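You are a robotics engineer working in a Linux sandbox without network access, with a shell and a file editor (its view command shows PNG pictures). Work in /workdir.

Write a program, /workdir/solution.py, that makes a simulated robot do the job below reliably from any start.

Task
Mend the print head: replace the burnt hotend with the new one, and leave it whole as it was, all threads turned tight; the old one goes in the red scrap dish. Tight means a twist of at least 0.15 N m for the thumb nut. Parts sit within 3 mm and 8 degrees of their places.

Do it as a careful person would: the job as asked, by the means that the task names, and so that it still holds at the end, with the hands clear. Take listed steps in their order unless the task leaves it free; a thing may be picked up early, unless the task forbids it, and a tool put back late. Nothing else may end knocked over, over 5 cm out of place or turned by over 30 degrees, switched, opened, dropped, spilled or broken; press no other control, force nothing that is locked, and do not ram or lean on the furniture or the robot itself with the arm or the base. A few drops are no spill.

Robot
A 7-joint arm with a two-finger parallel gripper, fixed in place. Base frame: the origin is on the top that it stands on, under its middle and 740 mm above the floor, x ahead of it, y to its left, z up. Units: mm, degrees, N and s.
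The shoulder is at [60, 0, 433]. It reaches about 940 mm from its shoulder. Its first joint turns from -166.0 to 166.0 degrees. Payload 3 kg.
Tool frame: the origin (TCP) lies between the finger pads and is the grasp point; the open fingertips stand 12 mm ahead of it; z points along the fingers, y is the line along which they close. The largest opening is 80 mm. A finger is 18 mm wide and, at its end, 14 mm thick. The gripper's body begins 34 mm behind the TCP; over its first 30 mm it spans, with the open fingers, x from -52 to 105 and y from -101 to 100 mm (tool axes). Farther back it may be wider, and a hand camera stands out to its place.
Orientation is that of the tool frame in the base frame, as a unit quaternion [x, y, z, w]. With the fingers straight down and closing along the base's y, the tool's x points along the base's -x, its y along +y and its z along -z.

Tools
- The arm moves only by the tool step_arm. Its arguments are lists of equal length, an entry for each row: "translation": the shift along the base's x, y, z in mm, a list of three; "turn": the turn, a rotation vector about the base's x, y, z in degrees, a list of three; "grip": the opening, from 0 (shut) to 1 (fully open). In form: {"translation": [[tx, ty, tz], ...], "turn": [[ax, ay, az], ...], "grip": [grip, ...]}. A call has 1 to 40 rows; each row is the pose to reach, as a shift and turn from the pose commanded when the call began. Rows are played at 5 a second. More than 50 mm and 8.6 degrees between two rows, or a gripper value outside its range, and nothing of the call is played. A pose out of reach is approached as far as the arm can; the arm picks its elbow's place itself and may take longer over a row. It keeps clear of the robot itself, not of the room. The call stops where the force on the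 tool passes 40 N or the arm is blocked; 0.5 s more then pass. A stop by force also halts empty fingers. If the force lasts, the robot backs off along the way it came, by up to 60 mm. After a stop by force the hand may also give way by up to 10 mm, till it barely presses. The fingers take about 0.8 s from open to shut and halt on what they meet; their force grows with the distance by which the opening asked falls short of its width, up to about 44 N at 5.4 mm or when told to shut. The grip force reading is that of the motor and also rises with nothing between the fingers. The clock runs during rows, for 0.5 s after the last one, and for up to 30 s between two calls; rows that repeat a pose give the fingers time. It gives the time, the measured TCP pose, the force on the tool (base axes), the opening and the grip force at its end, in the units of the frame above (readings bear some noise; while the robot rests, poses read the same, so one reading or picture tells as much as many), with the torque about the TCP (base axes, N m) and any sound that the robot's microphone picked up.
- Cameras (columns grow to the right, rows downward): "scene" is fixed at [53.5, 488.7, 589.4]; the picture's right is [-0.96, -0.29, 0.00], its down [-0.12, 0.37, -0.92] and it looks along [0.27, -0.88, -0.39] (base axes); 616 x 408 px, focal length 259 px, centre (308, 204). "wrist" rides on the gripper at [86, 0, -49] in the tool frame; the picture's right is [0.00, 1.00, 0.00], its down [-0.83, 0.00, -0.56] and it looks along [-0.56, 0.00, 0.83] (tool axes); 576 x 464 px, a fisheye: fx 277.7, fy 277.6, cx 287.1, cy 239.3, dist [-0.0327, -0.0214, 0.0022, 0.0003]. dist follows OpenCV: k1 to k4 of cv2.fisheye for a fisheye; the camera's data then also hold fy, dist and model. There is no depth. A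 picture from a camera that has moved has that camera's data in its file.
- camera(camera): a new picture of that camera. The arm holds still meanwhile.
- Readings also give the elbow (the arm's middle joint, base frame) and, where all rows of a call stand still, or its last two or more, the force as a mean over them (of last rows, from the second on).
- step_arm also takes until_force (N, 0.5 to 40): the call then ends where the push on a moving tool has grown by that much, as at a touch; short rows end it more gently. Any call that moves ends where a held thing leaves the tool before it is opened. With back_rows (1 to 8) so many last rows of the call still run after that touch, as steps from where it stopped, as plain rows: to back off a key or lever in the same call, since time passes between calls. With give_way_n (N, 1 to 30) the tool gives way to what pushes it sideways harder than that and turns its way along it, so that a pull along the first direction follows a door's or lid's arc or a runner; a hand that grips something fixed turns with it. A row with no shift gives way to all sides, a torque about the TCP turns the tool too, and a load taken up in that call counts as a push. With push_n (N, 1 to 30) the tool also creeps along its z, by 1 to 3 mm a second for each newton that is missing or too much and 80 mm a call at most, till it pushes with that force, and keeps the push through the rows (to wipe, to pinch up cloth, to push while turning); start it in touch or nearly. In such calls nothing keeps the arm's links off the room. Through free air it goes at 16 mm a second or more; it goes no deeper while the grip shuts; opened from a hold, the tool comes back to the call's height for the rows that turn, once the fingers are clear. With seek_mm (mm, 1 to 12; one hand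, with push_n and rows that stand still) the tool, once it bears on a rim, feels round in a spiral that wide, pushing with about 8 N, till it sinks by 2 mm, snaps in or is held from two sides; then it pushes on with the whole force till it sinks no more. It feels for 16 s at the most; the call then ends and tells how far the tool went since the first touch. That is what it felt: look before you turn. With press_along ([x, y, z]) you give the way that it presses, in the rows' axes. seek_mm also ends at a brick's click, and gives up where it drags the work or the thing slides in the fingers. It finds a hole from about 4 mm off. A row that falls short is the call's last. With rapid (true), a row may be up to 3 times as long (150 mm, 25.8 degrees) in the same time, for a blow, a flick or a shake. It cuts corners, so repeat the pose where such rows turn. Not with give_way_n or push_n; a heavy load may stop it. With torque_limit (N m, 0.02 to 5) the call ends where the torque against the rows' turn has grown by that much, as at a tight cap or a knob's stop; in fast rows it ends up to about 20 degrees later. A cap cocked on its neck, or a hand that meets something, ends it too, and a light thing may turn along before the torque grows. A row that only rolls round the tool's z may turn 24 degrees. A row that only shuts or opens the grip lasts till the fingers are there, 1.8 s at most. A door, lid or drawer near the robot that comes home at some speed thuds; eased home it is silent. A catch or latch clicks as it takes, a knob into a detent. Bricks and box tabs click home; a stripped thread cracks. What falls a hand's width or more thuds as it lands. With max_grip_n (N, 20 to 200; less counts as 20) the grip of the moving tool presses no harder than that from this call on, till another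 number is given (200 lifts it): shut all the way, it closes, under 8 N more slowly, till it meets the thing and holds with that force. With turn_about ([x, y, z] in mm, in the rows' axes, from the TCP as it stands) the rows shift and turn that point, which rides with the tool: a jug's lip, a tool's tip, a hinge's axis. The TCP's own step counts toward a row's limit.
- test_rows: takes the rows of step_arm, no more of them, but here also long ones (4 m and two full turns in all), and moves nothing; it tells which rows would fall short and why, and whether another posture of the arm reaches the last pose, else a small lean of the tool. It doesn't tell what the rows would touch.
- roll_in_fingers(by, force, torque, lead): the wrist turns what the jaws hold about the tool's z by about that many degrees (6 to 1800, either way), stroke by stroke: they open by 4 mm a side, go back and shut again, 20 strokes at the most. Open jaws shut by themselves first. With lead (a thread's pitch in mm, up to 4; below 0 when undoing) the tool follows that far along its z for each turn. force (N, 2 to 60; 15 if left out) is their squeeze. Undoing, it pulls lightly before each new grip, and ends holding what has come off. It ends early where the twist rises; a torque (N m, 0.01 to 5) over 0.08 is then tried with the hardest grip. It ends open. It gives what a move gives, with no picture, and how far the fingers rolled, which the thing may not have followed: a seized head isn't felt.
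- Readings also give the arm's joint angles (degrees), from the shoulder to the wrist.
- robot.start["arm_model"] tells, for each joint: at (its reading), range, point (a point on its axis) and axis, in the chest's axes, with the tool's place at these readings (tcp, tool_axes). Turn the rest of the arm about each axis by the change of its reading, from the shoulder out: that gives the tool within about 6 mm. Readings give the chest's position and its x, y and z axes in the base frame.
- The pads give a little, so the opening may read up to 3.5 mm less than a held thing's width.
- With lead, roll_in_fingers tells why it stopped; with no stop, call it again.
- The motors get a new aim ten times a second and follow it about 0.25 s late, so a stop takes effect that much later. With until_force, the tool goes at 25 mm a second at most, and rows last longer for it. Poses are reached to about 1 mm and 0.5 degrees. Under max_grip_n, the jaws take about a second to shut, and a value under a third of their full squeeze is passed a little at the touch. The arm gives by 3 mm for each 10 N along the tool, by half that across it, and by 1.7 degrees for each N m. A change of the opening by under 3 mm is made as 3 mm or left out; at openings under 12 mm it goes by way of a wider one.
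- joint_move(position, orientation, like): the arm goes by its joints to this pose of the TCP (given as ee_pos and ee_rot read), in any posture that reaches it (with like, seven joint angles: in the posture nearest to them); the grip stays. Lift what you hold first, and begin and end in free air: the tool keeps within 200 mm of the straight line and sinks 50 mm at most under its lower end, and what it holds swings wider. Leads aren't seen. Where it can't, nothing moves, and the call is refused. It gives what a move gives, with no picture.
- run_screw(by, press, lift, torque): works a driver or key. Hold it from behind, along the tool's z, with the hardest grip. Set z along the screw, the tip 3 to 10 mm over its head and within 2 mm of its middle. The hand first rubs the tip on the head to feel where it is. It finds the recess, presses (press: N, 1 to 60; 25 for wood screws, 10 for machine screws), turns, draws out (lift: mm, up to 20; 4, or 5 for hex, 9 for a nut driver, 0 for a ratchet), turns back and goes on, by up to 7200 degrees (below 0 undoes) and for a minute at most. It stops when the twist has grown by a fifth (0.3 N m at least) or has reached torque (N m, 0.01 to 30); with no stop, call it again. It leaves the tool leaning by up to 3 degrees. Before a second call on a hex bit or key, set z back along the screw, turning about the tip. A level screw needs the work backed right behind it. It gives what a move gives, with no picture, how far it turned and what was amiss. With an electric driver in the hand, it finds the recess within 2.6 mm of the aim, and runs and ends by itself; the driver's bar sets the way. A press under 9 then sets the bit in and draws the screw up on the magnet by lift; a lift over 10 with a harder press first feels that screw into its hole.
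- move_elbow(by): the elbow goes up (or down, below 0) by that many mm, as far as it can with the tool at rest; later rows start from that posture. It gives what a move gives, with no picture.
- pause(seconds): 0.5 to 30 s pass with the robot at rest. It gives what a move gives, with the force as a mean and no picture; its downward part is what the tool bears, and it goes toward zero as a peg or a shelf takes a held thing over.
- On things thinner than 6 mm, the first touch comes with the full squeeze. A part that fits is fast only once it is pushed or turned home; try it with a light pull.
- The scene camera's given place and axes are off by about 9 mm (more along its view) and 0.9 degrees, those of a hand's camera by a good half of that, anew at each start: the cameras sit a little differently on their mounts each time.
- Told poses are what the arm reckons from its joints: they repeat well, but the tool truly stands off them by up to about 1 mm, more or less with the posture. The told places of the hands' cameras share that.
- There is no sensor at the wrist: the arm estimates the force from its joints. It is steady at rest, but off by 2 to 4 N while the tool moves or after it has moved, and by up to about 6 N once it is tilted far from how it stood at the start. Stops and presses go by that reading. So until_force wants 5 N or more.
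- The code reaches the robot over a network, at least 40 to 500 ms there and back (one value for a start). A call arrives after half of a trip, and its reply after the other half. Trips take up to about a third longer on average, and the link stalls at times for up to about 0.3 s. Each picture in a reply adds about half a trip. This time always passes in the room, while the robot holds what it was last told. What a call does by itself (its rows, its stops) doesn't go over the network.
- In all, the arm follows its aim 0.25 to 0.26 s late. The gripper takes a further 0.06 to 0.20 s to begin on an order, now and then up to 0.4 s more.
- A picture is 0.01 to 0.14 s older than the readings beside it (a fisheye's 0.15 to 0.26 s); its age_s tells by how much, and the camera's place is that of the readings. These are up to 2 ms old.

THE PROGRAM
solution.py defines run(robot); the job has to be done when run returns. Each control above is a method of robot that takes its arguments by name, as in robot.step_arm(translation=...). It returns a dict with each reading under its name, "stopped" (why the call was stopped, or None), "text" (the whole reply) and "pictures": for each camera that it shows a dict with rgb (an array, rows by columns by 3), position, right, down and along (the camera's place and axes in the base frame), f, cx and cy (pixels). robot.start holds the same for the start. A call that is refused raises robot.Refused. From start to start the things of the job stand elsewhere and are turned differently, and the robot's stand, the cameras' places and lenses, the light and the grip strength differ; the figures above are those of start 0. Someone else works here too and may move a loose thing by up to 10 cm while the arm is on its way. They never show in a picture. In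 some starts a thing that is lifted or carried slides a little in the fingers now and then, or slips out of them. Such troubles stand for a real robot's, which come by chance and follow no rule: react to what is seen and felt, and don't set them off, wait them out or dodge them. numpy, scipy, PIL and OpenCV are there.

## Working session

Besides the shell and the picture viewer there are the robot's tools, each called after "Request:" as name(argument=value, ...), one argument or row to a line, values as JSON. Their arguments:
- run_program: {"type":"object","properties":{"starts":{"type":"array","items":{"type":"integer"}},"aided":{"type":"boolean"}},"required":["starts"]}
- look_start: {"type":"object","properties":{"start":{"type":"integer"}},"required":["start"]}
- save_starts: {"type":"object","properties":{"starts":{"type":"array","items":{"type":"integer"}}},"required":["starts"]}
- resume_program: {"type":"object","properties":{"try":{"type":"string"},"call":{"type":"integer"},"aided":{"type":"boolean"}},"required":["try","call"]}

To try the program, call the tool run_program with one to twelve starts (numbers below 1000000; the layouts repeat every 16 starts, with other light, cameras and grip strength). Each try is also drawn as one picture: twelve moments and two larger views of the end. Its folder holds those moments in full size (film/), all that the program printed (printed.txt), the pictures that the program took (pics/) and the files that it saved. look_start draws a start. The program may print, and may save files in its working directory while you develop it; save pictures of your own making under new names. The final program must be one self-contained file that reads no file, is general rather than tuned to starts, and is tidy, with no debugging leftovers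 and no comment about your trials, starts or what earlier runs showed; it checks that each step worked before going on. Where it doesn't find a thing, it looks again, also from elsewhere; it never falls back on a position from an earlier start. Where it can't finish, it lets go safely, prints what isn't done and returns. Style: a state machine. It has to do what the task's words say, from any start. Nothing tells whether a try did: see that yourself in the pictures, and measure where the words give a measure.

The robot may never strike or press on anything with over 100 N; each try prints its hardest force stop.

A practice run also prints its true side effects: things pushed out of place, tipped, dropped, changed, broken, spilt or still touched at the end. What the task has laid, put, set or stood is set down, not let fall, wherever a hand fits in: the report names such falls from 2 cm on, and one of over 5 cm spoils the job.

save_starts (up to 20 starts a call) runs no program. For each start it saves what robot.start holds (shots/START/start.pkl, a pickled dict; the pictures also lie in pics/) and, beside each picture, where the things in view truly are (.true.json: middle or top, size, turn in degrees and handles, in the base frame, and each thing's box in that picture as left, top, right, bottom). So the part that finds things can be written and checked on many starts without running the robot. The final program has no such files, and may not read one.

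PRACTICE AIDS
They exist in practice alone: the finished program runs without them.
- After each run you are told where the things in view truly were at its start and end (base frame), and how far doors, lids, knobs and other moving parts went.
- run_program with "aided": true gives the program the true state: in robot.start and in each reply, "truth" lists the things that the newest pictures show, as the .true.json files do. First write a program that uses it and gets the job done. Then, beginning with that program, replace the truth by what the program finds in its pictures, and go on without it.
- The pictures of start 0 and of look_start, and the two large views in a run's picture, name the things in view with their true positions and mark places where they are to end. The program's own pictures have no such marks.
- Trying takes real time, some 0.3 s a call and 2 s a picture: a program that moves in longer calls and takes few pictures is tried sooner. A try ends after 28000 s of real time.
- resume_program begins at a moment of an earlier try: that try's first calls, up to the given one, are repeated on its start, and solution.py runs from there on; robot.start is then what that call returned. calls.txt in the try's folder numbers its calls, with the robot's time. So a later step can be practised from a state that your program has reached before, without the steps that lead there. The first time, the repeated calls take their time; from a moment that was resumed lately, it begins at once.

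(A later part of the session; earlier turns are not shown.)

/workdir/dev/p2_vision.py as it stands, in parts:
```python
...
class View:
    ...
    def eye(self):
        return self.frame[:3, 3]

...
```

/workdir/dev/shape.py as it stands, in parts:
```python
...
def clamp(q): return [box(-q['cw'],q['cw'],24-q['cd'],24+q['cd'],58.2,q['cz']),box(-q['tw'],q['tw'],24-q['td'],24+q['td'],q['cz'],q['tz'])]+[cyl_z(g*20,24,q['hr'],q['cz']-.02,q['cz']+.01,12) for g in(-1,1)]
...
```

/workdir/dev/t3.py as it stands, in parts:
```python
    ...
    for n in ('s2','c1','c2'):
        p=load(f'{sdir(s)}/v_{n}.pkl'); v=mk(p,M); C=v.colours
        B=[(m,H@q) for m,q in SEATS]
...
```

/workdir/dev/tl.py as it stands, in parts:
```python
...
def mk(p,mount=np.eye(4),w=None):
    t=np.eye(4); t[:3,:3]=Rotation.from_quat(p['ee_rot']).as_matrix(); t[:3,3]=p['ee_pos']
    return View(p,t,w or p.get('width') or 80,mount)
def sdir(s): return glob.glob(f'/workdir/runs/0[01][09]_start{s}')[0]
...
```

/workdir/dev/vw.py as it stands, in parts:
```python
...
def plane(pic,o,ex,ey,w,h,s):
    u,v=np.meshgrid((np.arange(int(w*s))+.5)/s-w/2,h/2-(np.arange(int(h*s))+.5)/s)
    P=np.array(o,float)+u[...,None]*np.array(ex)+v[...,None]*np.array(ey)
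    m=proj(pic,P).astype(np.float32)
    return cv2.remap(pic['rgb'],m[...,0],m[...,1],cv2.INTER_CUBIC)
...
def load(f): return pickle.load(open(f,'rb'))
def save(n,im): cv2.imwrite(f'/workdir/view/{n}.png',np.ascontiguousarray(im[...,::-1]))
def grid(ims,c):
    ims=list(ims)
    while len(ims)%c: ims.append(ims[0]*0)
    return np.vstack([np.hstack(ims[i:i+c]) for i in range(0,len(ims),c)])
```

View /workdir/view/a.png

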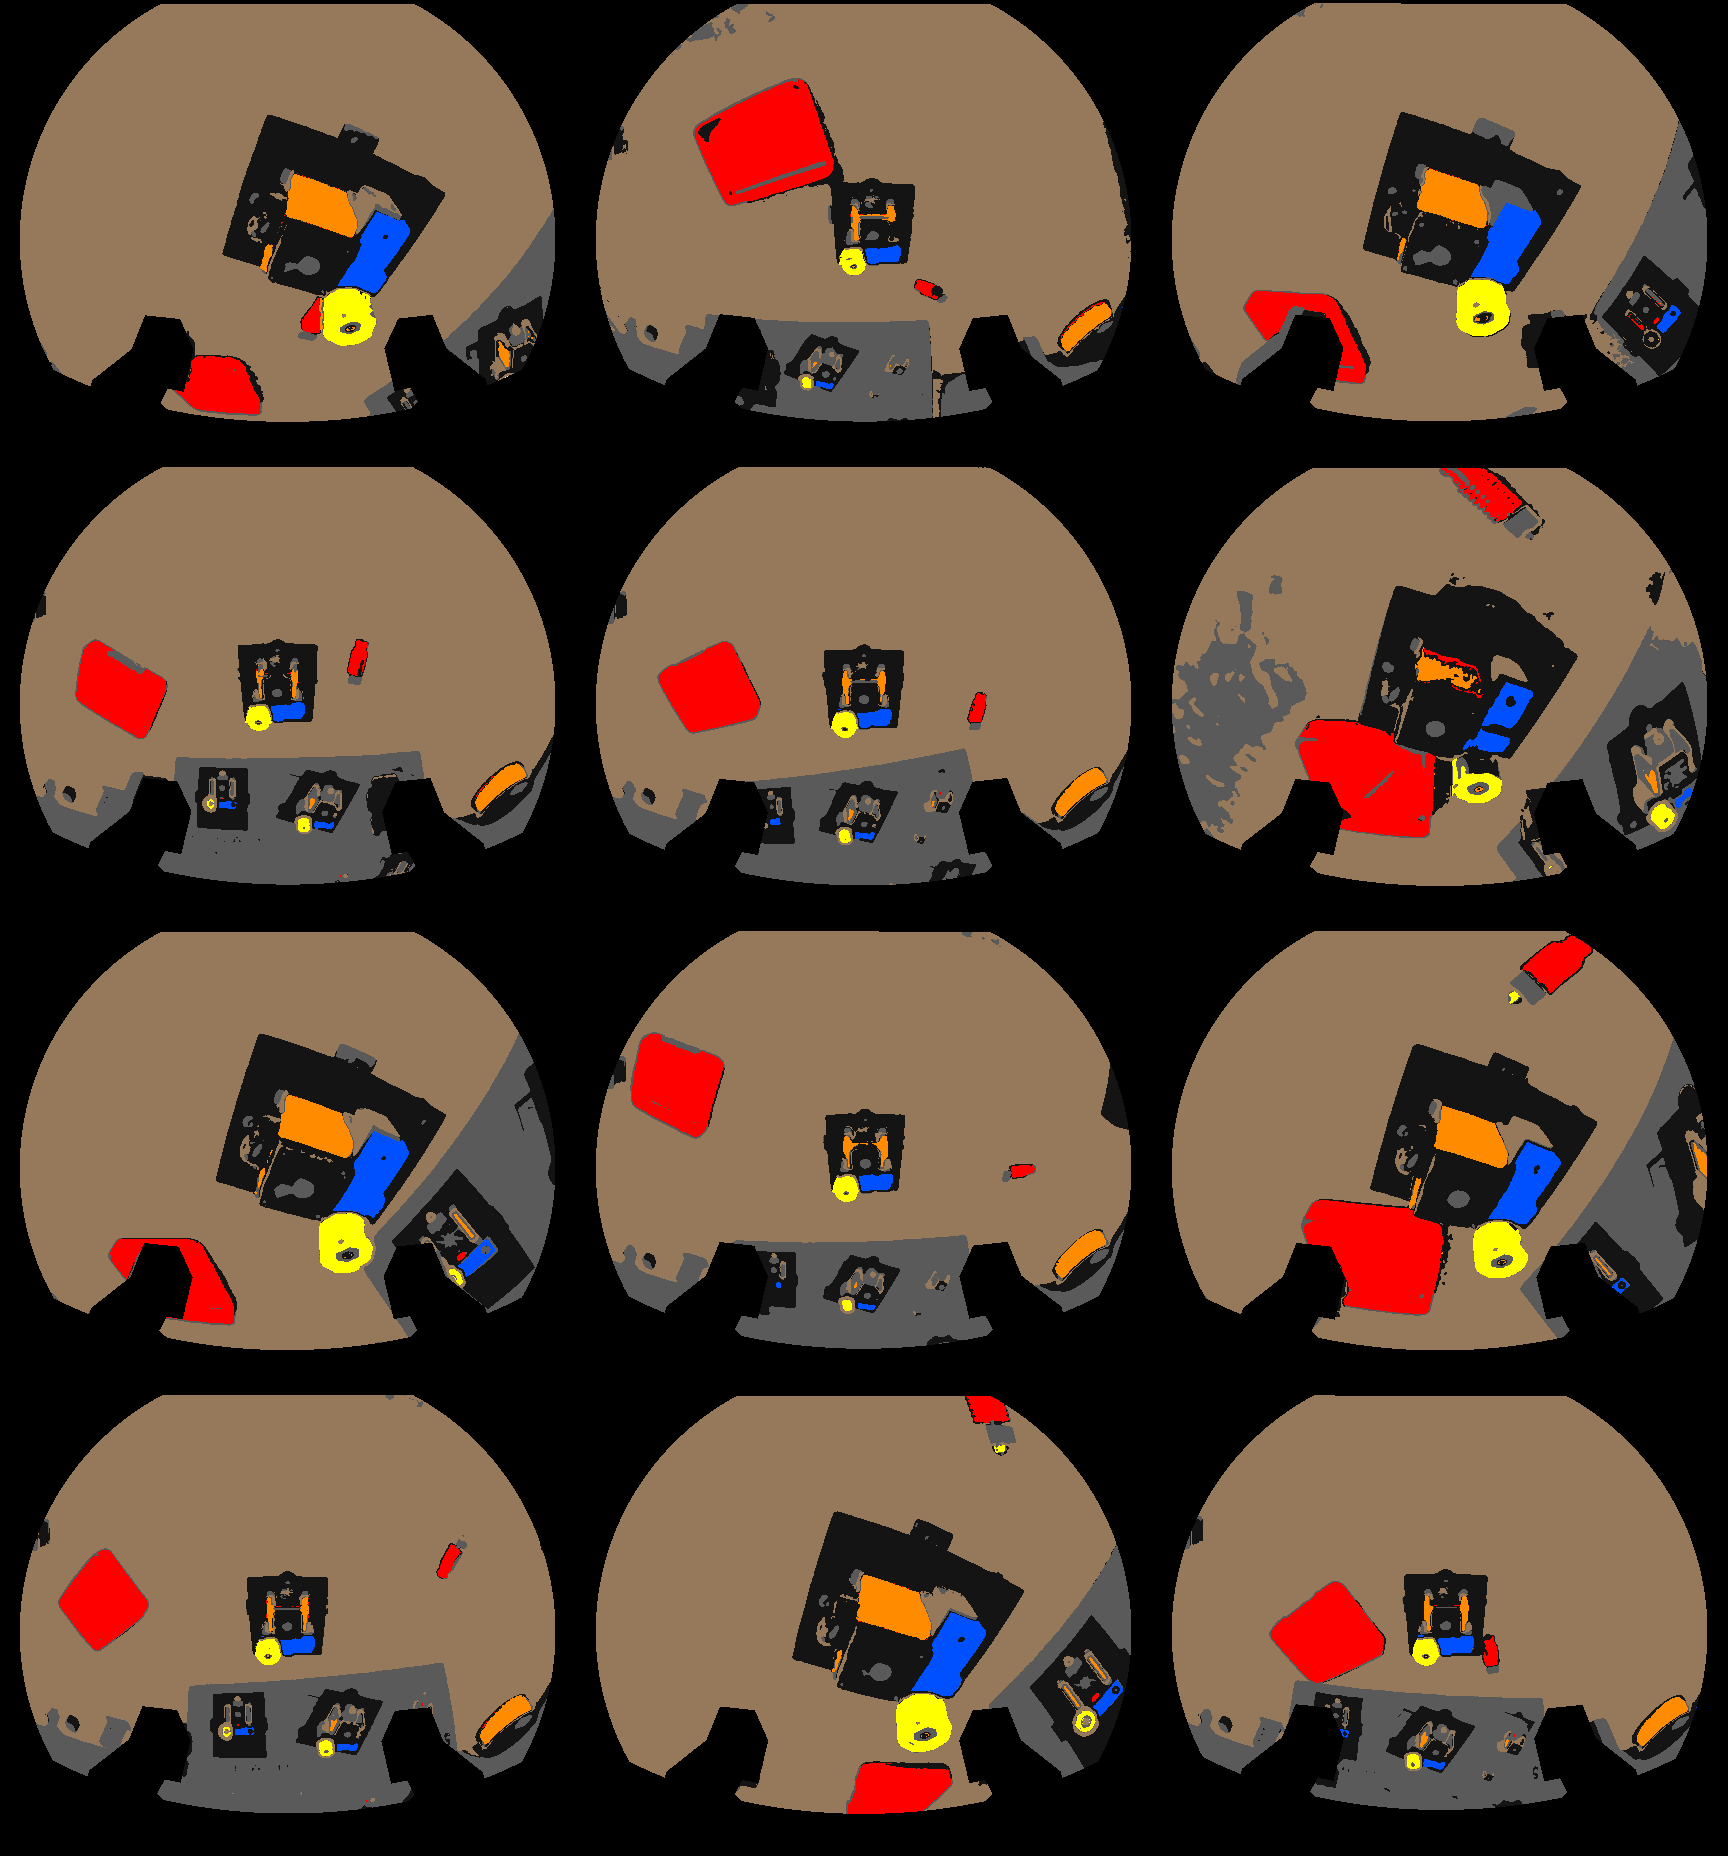

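Request:
run_program(
  starts=[0],
  aided=true,
)

```text
start 0: the program ran to its end; ended at 4 s after 8 calls; force stops 0; side effects: none; picture: runs/021_start0/film.png
truly, at the start (base frame, mm): new hotend middle [698.0, 244.0, 11.0], turned 87.0 degrees; hotend clamp middle [600.0, 218.0, 67.0], turned 0.0 degrees; thumb nut middle [620.0, 218.0, 78.0], turned 0.0 degrees; fan duct middle [600.0, 189.0, 55.0], turned 0.0 degrees; burnt hotend middle [600.0, 194.0, 50.0], turned 0.0 degrees; red scrap dish inside top [892.0, 181.0, 4.0], turned 27.0 degrees
truly, at the end (base frame, mm): new hotend middle [698.0, 244.0, 11.0], turned 87.0 degrees; hotend clamp middle [600.0, 218.0, 67.0], turned 0.0 degrees; thumb nut middle [620.0, 218.0, 78.0], turned 0.0 degrees; fan duct middle [600.0, 189.0, 55.0], turned 0.0 degrees; burnt hotend middle [600.0, 194.0, 50.0], turned 0.0 degrees; red scrap dish inside top [892.0, 181.0, 4.0], turned 27.0 degrees
de', 'top': [892.0, 181.0, 4.0], 'size': [126.0, 96.0], 'yaw': 27.0}], 'pictures': {}}
(880, 175, 20) 30 {'stopped': None, 'text': 'every row is in reach', 'every row is in reach': '', 'truth': [{'name': 'new hotend', 'centre': [698.0, 244.0, 11.0], 'size': [22.0, 68.0, 22.0], 'yaw': 87.0, 'tilt': 0, 'foot_top_z': [0.0, 22.0]}, {'name': 'hotend clamp', 'centre': [600.0, 218.0, 67.0], 'size': [56.0, 16.0, 17.0], 'yaw': 0.0, 'tilt': 0, 'foot_top_z': [58.0, 75.0]}, {'name': 'thumb nut', 'centre': [620.0, 218.0, 78.0], 'size': [24.0, 24.0, 20.0], 'yaw': 0.0, 'tilt': 0, 'foot_top_z': [68.0, 88.0]}, {'name': 'fan duct', 'centre': [600.0, 189.0, 55.0], 'size': [41.0, 30.0, 42.0], 'yaw': 0.0, 'tilt': 0, 'foot_top_z': [34.0, 76.0]}, {'name': 'burnt hotend', 'centre': [600.0, 194.0, 50.0], 'size':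 [22.0, 68.0, 22.0], 'yaw': 0.0, 'tilt': 0, 'foot_top_z': [39.0, 61.0]}, {'name': 'red scrap dish inside', 'top': [892.0, 181.0, 4.0], 'size': [126.0, 96.0], 'yaw': 27.0}], 'pictures': {}}
(892, 181, 20) 35 {'stopped': None, 'text': 'would fall short: row 1 (row 1: joint 2 at its end (1 is at the shoulder); short by 4.0 mm and 0.0 degrees; no clear posture reaches the last pose from here)', 'would fall short': 'row 1 (row 1: joint 2 at its end (1 is at the shoulder); short by 4.0 mm and 0.0 degrees; no clear posture reaches the last pose from here)', 'truth': [{'name': 'new hotend', 'centre': [698.0, 244.0, 11.0], 'size': [22.0, 68.0, 22.0], 'yaw': 87.0, 'tilt': 0, 'foot_top_z': [0.0, 22.0]}, {'name': 'hotend clamp', 'centre': [600.0, 218.0, 67.0], 'size': [56.0, 16.0, 17.0], 'yaw': 0.0, 'tilt': 0, 'foot_top_z': [58.0, 75.0]}, {'name': 'thumb nut', 'centre': [620.0, 218.0, 78.0], 'size': [24.0, 24.0, 20.0], 'yaw': 0.0, 'tilt': 0, 'foot_top_z': [68.0, 88.0]}, {'name': 'fan duct', 'centre': [600.0, 189.0, 55.0], 'size': [41.0, 30.0, 42.0], 'yaw': 0.0, 'tilt': 0, 'foot_top_z': [34.0, 76.0]}, {'name': 'burnt hotend', 'centre': [600.0, 194.0, 50.0], 'size': [22.0, 68.0, 22.0], 'yaw': 0.0, 'tilt': 0, 'foot_top_z': [39.0, 61.0]}, {'name': 'red scrap dish inside', 'top': [892.0, 181.0, 4.0], 'size': [126.0, 96.0], 'yaw': 27.0}], 'pictures': {}}
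clock: 4.1
ee_pos: [499.8, 99.7, 300.2]
ee_rot: [-0.499, 0.866, 0.002, 0.0]
ft_force: [1.3, 0.6, -4.0]
moment: [0.01, 0.35, -0.05]
width: 79.9
grip_force: 0.0
joint angles: [8.0, -4.4, 4.8, 145.5, 0.8, 38.9, -47.7]
elbow: [116.2, 14.9, 754.0]
chest position: [-0.1, -0.1, 433.3]
chest axes: [[1.0, 0.0, 0.0], [0.0, 1.0, 0.0], [0.0, 0.0, 1.0]]
```

```bash
cd /workdir; cut -c1-220 runs/021_start0/printed.txt | head -9
```

```text
{'stopped': None, 'clock': 0.0, 'ee_pos': [456.3, -224.8, 272.8], 'ee_rot': [0.0, 1.0, 0.0, 0.0], 'ft_force': [-0.1, 0.1, 0.0], 'moment': [0.0, -0.01, 0.0], 'width': 79.9, 'grip_force': 0.1, 'joint angles': [-29.6, -0.1,
(700, 150, 20) 0 {'stopped': None, 'text': 'every row is in reach', 'every row is in reach': '', 'truth': [{'name': 'new hotend', 'centre': [698.0, 244.0, 11.0], 'size': [22.0, 68.0, 22.0], 'yaw': 87.0, 'tilt': 0, 'foot_
(830, 170, 20) 0 {'stopped': None, 'text': 'would fall short: row 1 (row 1: the arm is stretched; short by 13.0 mm and 0.0 degrees; no clear posture reaches the last pose from here)', 'would fall short': 'row 1 (row 1: t
(850, 170, 20) 10 {'stopped': None, 'text': 'every row is in reach', 'every row is in reach': '', 'truth': [{'name': 'new hotend', 'centre': [698.0, 244.0, 11.0], 'size': [22.0, 68.0, 22.0], 'yaw': 87.0, 'tilt': 0, 'foot
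(860, 172, 20) 20 {'stopped': None, 'text': 'every row is in reach', 'every row is in reach': '', 'truth': [{'name': 'new hotend', 'centre': [698.0, 244.0, 11.0], 'size': [22.0, 68.0, 22.0], 'yaw': 87.0, 'tilt': 0, 'foot
(870, 175, 20) 25 {'stopped': None, 'text': 'every row is in reach', 'every row is in reach': '', 'truth': [{'name': 'new hotend', 'centre': [698.0, 244.0, 11.0], 'size': [22.0, 68.0, 22.0], 'yaw': 87.0, 'tilt': 0, 'foot
(880, 175, 20) 30 {'stopped': None, 'text': 'every row is in reach', 'every row is in reach': '', 'truth': [{'name': 'new hotend', 'centre': [698.0, 244.0, 11.0], 'size': [22.0, 68.0, 22.0], 'yaw': 87.0, 'tilt': 0, 'foot
(892, 181, 20) 35 {'stopped': None, 'text': 'would fall short: row 1 (row 1: joint 2 at its end (1 is at the shoulder); short by 4.0 mm and 0.0 degrees; no clear posture reaches the last pose from here)', 'would fall sho
clock: 4.1
```

```bash
cd /workdir/dev; cp p1_shapes.py old_p1.py; cp p2_vision.py old_p2.py; cat > p1_shapes.py <<'E'
"""Replace the burnt hotend of a print head.

The job runs as a state machine (class Job). The parts are found by their colours in the
wrist camera's pictures and measured by fitting the edges of solid models to them.
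Units are mm, degrees, N and N m. A pose is a 4 x 4 matrix.
"""
import functools
import itertools
from dataclasses import dataclass

import cv2
import numpy as np
from scipy import ndimage
from scipy.spatial.transform import Rotation


# ---------------------------------------------------------------- poses

def pose(x=0.0, y=0.0, z=0.0, yaw=0.0, turn=None):
    """A pose from a place and a yaw, or from a place and a rotation vector."""
    matrix = np.eye(4)
    vector = (0, 0, yaw) if turn is None else turn
    matrix[:3, :3] = Rotation.from_rotvec(np.array(vector, float), degrees=True).as_matrix()
    matrix[:3, 3] = x, y, z
    return matrix


def inverse(frame):
    return np.linalg.inv(frame)


def carry(frame, points):
    """Points of a frame, in the axes that the frame is given in."""
    return np.asarray(points, float) @ frame[:3, :3].T + frame[:3, 3]


def shifted(frame, shift):
    return pose(*shift) @ frame


def raised(frame, height):
    return shifted(frame, (0, 0, height))


def lifted_to(frame, height):
    return raised(frame, max(0.0, height - frame[2, 3]))


def nudged(frame, step, pivot):
    """A pose shifted by step[:3] and turned by step[3:] about a pivot, in outer axes."""
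    return pose(*(pivot + step[:3]), turn=step[3:]) @ pose(*-pivot) @ frame


def turn_between(start, end):
    """The rotation vector, in outer axes, that turns one pose into another."""
    return Rotation.from_matrix(end[:3, :3] @ start[:3, :3].T).as_rotvec(degrees=True)


def gap_between(first, second):
    """The distance and the angle between two poses."""
    return (np.linalg.norm(first[:3, 3] - second[:3, 3]),
            np.linalg.norm(turn_between(first, second)))


def bearing(vector):
    return np.degrees(np.arctan2(vector[1], vector[0]))


def wrapped(angle):
    return (angle + 180) % 360 - 180


def lean(frame):
    """The angle between a frame's z and the vertical."""
    return np.degrees(np.arccos(np.clip(frame[2, 2], -1, 1)))


def hand_down(x, y, z, yaw):
    """The tool with its fingers down and its camera looking toward the bearing yaw."""
    return pose(x, y, z, yaw) @ pose(turn=(0, 180, 0))


def hand_yaw(tool):
    return bearing(tool[:3, 1]) - 90


# ---------------------------------------------------------------- solid models

COLOURS = ("none", "black", "white", "metal", "red", "orange", "yellow", "blue")
HOTEND_AXIS = 11.0


class Solid:
    """The convex body between two polygons with equal numbers of corners."""

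    def __init__(self, colour, lower, upper, round_side=False):
        lower, upper = np.array(lower, float), np.array(upper, float)
        self.code = COLOURS.index(colour)
        self.corners = np.vstack([lower, upper])
        count = len(lower)
        spread = [0, count // 3, 2 * count // 3]
        foot, top = self._plane(*lower[spread]), self._plane(*upper[spread])
        sides = [self._plane(lower[i - 1], lower[i], upper[i]) for i in range(count)]
        self.planes = np.array(sides + [foot, top])
        self.edges = []
        for i, side in enumerate(sides):
            self.edges += [(lower[i - 1], lower[i], side, foot, False),
                           (upper[i - 1], upper[i], side, top, False),
                           (lower[i - 1], upper[i - 1], side, sides[i - 1], round_side)]

    def _plane(self, a, b, c):
        (x, y, z), (u, v, w) = b - a, c - a
        normal = np.array([y * w - z * v, z * u - x * w, x * v - y * u])
        normal *= np.sign(normal @ (a - self.corners.mean(0))) / np.linalg.norm(normal)
        return np.append(normal, normal @ a)


def rectangle(xs, ys, z):
    return [(xs[0], ys[0], z), (xs[1], ys[0], z), (xs[1], ys[1], z), (xs[0], ys[1], z)]


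def block(colour, xs, ys, zs):
    return Solid(colour, *[rectangle(xs, ys, z) for z in zs])


def ring(count):
    angles = np.arange(count) * 2 * np.pi / count
    return np.column_stack([np.cos(angles), np.sin(angles)])


def post(colour, x, y, radius, zs, count=12):
    """An upright cylinder."""
    outline = ring(count) * radius + (x, y)
    return Solid(colour, *[[(a, b, z) for a, b in outline] for z in zs], round_side=True)


def disc(colour, radius, ys, count=20):
    """A cylinder on the hotend's axis."""
    outline = ring(count) * radius + (0, HOTEND_AXIS)
    return Solid(colour, *[[(x, y, z) for x, z in outline] for y in ys], round_side=True)


class Model:
    """Solids that move as one, with points sampled along their edges."""

    def __init__(self, solids, spacing=1.5):
        self.solids = solids
        self.corners = np.vstack([solid.corners for solid in solids])
        self.middle = (self.corners.min(0) + self.corners.max(0)) / 2
        self.radius = np.linalg.norm(self.corners - self.middle, axis=1).max()
        self.planes = np.vstack([solid.planes for solid in solids])
        self.first_planes = np.cumsum([0] + [len(solid.planes) for solid in solids[:-1]])
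        self.first_corners = np.cumsum([0] + [len(solid.corners) for solid in solids[:-1]])
        samples = []
        for solid in solids:
            for a, b, left, right, round_side in solid.edges:
                length = np.linalg.norm(b - a)
                count = round(length / spacing) if length < 0.5 else max(1, int(length / spacing))
                samples += [(a + (b - a) * (i + 0.5) / count, (b - a) / length,
                             left[:3], right[:3], round_side) for i in range(count)]
        self.points, self.tangents, self.left, self.right, self.round_side = map(
            np.array, zip(*samples))

    def hides(self, points, eye):
        """Which points cannot be seen from the eye (all in the model's axes)."""
        slope = (eye - points) @ self.planes[:, :3].T
        depth = self.planes[:, 3] - points @ self.planes[:, :3].T
        crossing = depth / np.where(np.abs(slope) < 1e-9, 1e-9, slope)
        enter = np.maximum.reduceat(np.where(slope < 0, crossing, 0), self.first_planes, 1)
        leave = np.minimum.reduceat(np.where(slope < 0, 1, crossing), self.first_planes, 1)
        return (enter < leave).any(1)

    def distance(self, points):
        """A lower bound of each point's distance to the model, negative inside."""
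        outside = points @ self.planes[:, :3].T - self.planes[:, 3]
        return np.maximum.reduceat(outside, self.first_planes, 1).min(1)

    def edges_seen(self, eye):
        """The indices of the edge points that show from the eye."""
        sight = eye - self.points
        left, right = (self.left * sight).sum(1) > 0, (self.right * sight).sum(1) > 0
        index = np.flatnonzero(np.where(self.round_side, left != right, left | right))
        lifted = self.points[index] + 0.06 * (self.left[index] + self.right[index])
        return index[~self.hides(lifted, eye)]


def gap_of_bodies(first, second):
    """The gap between two bodies, each a (model, pose) pair; it is exact up to 20 mm."""
    gap = 20.0
    for (model, frame), (other, other_frame) in ((first, second), (second, first)):
        points = carry(inverse(frame) @ other_frame, other.points)
        near = points[((points > model.corners.min(0) - gap)
                       & (points < model.corners.max(0) + gap)).all(1)]
        if len(near):
            gap = min(gap, model.distance(near).min())
        if gap <= 0:
            break
    return gap


@functools.lru_cache
def finger_model(opening):
    """Both fingers, a little oversize, in the tool's axes."""
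    solids = []
    for side in (-1, 1):
        def section(inner, outer, z):
            return rectangle((-10, 10), side * (opening / 2 + np.array([inner, outer])), z)
        solids += [Solid("black", section(0, 15, 12), section(0, 15, -9)),
                   Solid("white", section(6, 15, -5), section(10, 27, -22)),
                   Solid("white", section(0, 27, -22), section(0, 27, -40))]
    return Model(solids, spacing=3)


# The gripper's body, its cable box, the camera with its stalk, and the wrist.
PALM = Model(
    [Solid("white", rectangle((-23, 23), (-102, 102), -34), rectangle((-33, 33), (-102, 102), -130)),
     block("black", (-53, 0), (-18, 18), (-80, -34)),
     block("black", (66, 108), (-18, 18), (-85, -34)),
     block("black", (20, 70), (-8, 8), (-100, -58)),
     post("white", 0, 0, 50, (-250, -95))], spacing=6)

# A part's frame lies in the middle of its foot. The carriage's frame lies on the table,
# with y along the hotend, from the nozzle toward the clamp.
CARRIAGE = Model(
    [block("black", (-45, 45), (-42, 68), (30.5, 33.6)),
     block("white", (-7, 7), (-27, 11), (33.6, 39)),
     block("white", (-12, 12), (20.4, 25.5), (33.6, 44.2)),
     post("metal", 20, 24, 2.5, (58, 73.7)),
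     post("metal", -20, 24, 2.5, (58, 64.6))]
    + [block("white", np.multiply(side, xs), ys, zs) for side in (-1, 1) for xs, ys, zs in (
        ((12.1, 27.9), (16, 32), (33.6, 58)),
        ((6.5, 12.1), (20.4, 25.5), (44.2, 55)),
        ((13.1, 16.6), (-21, 11.2), (33.6, 38.6)),
        ((16.3, 22.1), (-24.5, -20.2), (33.6, 39.2)),
        ((16.3, 22.1), (10.4, 14.7), (33.6, 39.2)))])

HOTEND = Model(
    [block("metal", (-9, 9), (-27.5, -16.3), (0, 18.5)), disc("metal", 3.1, (-31.8, -27.5), 8),
     disc("metal", 2, (-16.3, -13), 8), disc("red", 5, (-13, 16), 10),
     disc("red", 8, (16, 20.1)), disc("red", 6.1, (20.1, 26.1)), disc("red", 8, (26.1, 30.1)),
     disc("black", 4, (30.1, 34.1), 12)]
    + [disc("red", 11, (-13.1 + 3.71 * i, -11.5 + 3.71 * i)) for i in range(8)])

CLAMP = Model(
    [block("blue", (-27.9, 27.9), (-7.95, 7.95), (0.1, 10.1)),
     block("blue", (-4.7, 4.7), (-7.9, 7.9), (10.1, 16.9)),
     post("blue", -20, 0, 3.15, (10.09, 10.11)), post("blue", 20, 0, 3.15, (10.09, 10.11))],
    spacing=1.0)

NUT = Model([post("yellow", 0, 0, 12.1, (0, 19.6), 32)], spacing=1.0)

DUCT = Model(
    [block("orange", (-20.4, -16.9), (-15.1, 15.1), (0, 30.2)),
     block("orange", (16.9, 20.4), (-15.1, 15.1), (0, 30.2)),
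     block("orange", (-20.4, 20.4), (-15.1, 15.1), (30.2, 32.8)),
     block("black", (-15, 15), (-15, 15), (32.8, 41.9)),
     post("white", 0, 0, 4.1, (41.9, 41.92))], spacing=1.2)

DISH = Model(
    [block("red", (-63, 63), (-48, 48), (0, 4))]
    + [block("red", np.multiply(side, xs), np.multiply(side, ys), (4, 28)) for side in (-1, 1)
       for xs, ys in (((61, 69), (-50, 50)), ((-65, 65), (46, 54)))], spacing=4)
E
cat > t2.py <<'E'
from tl import *
import vw
cal=pickle.load(open('cal.pkl','rb')); ims=[]
for s in (3,9,14):
    H,M=cal[s]
    for n in('c2','c3'):
        p=dict(load(f'{sdir(s)}/v_{n}.pkl')); F=mk(p,M).frame
        p['right'],p['down'],p['along'],p['position']=F[:3].T
        im=vw.plane(p,carry(H,(0,10,3)),H[:3,0],H[:3,1],200,200,3); im=(255*(im/255.)**.6).astype(np.uint8)
        for x in range(-100,101,20):
            cv2.putText(im,str(x),((x+100)*3-10,14),0,.4,(0,255,0)); cv2.line(im,((x+100)*3,16),((x+100)*3,26),(0,255,0)); cv2.putText(im,str(x+10),(2,(100-x)*3+4),0,.4,(0,255,0))
        ims.append(im)
save('a',grid(ims,3))
E
cp p1_shapes.py new_p1.py; cp old_p1.py p1_shapes.py; python t2.py; cp new_p1.py p1_shapes.py; rm new_p1.py
```

```text
Traceback (most recent call last):
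  File "/workdir/dev/t2.py", line 7, in <module>
    p=dict(load(f'{sdir(s)}/v_{n}.pkl')); F=mk(p,M).frame
           ~~~~^^^^^^^^^^^^^^^^^^^^^^^^
  File "/workdir/dev/vw.py", line 20, in load
    def load(f): return pickle.load(open(f,'rb'))
                                    ~~~~^^^^^^^^
FileNotFoundError: [Errno 2] No such file or directory: '/workdir/runs/019_start14/v_c2.pkl'
```

View /workdir/view/a.png

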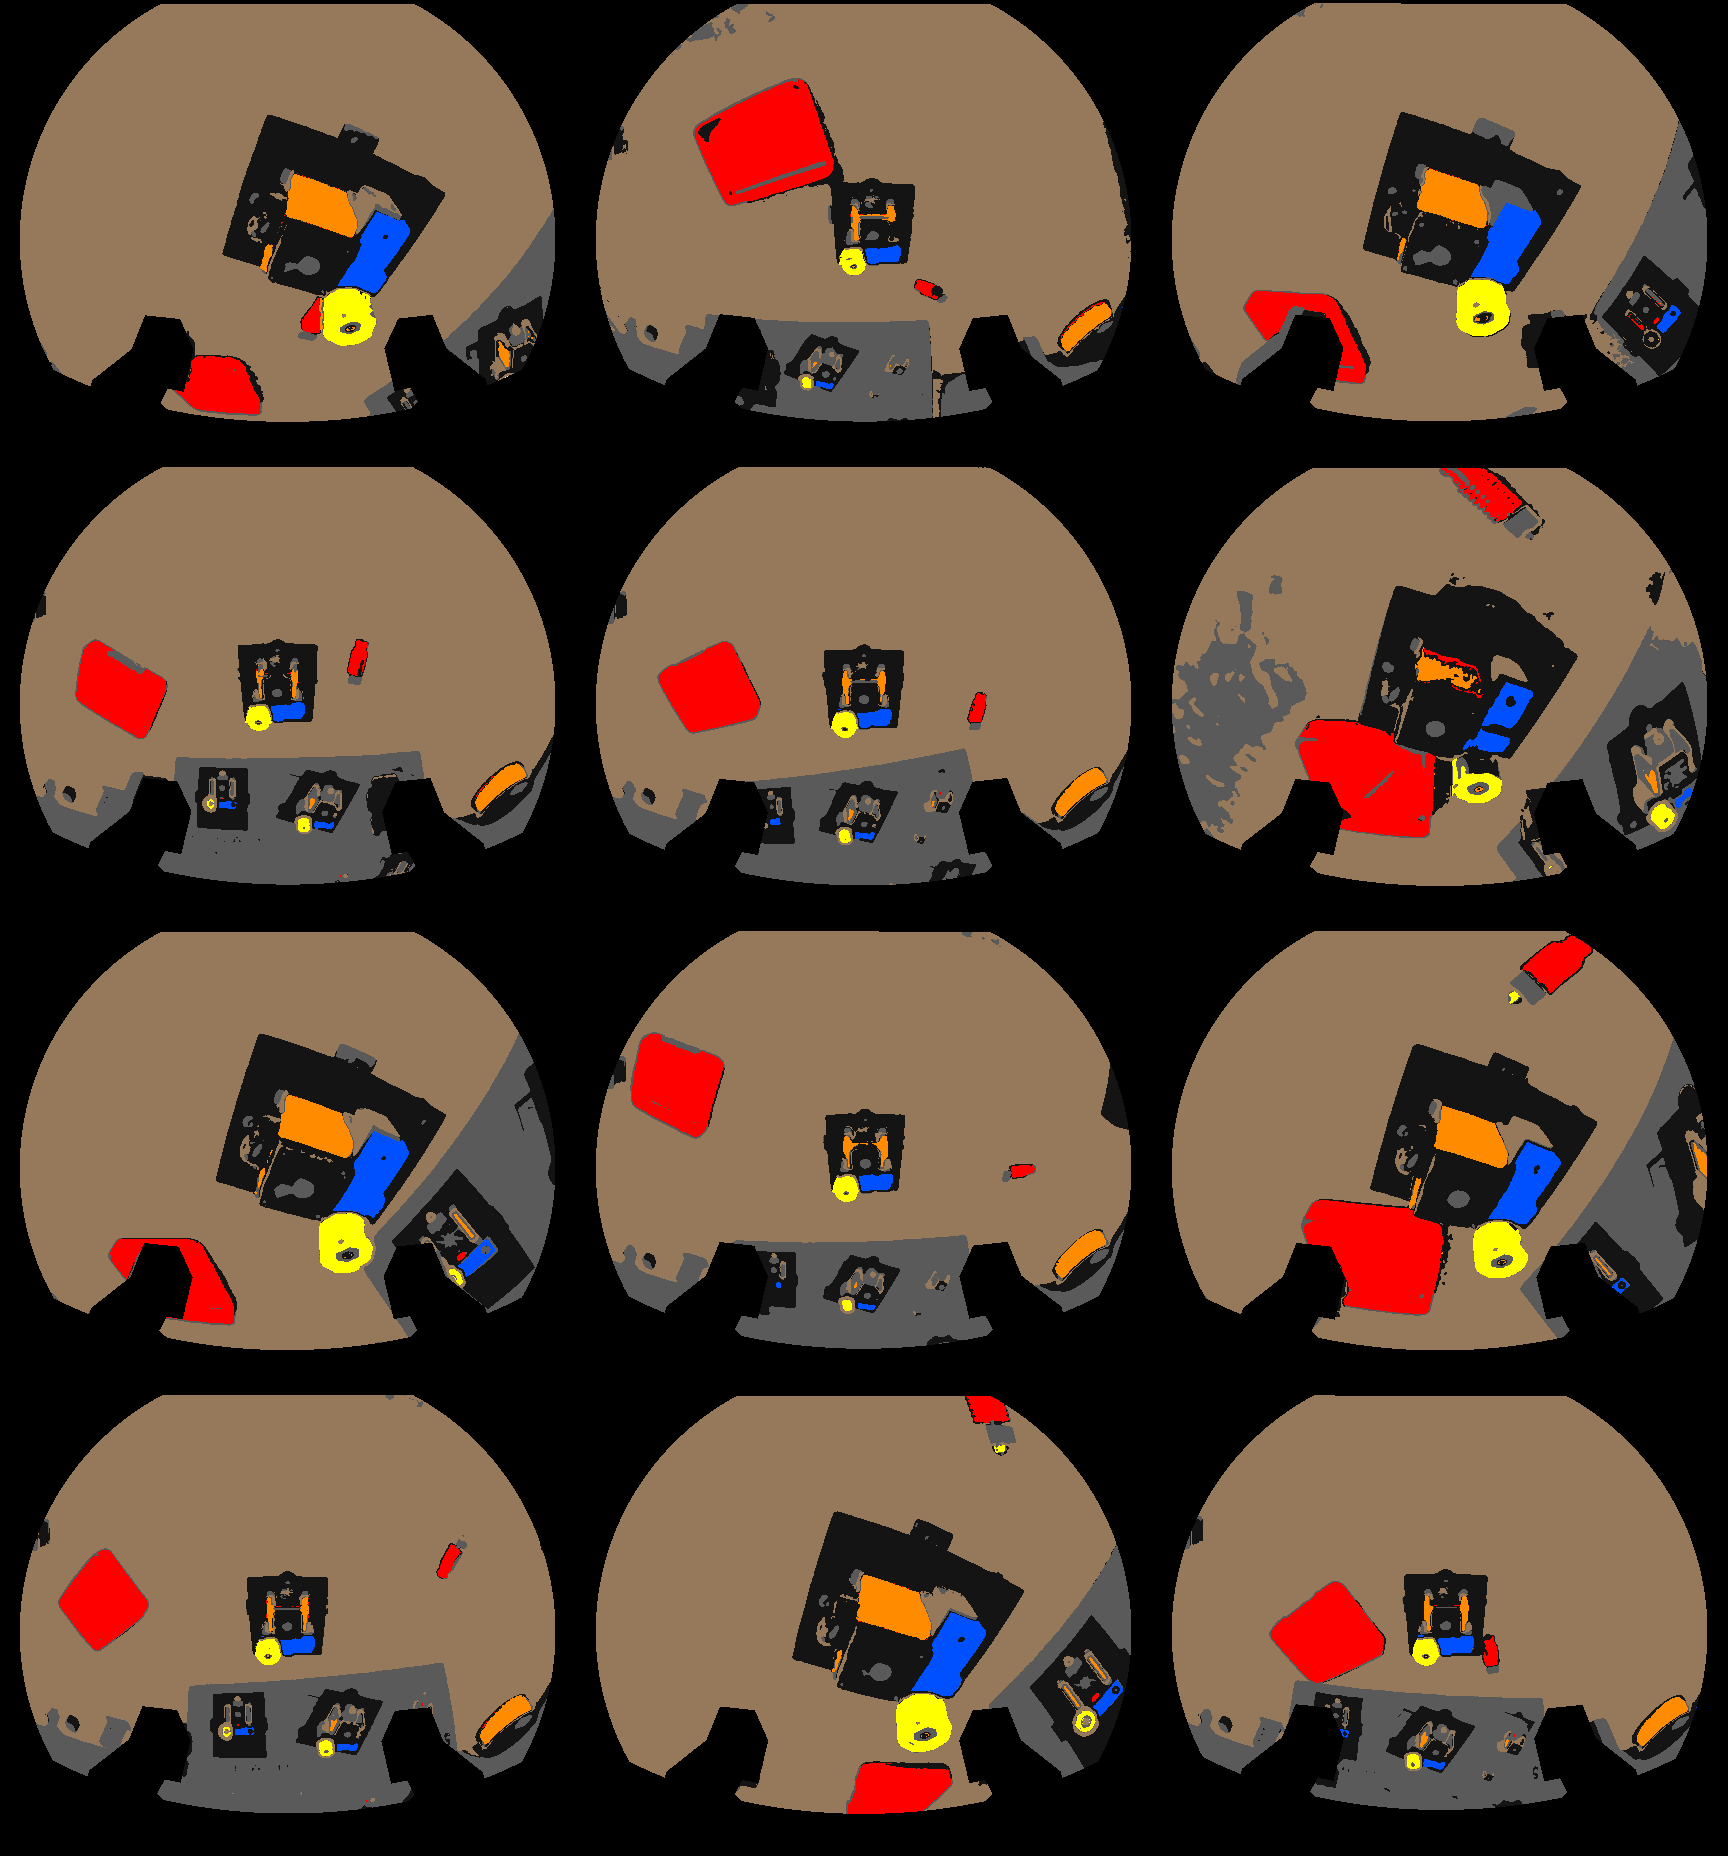

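```bash
cd /workdir/dev; sed -i "s#^def sdir.*#def sdir(s): return f'/workdir/runs/{\"009\" if s<8 else \"010\"}_start{s}'#" tl.py
cp p1_shapes.py new_p1.py; cp old_p1.py p1_shapes.py; python t2.py; cp new_p1.py p1_shapes.py; rm new_p1.py
```

```text
(no output)
```

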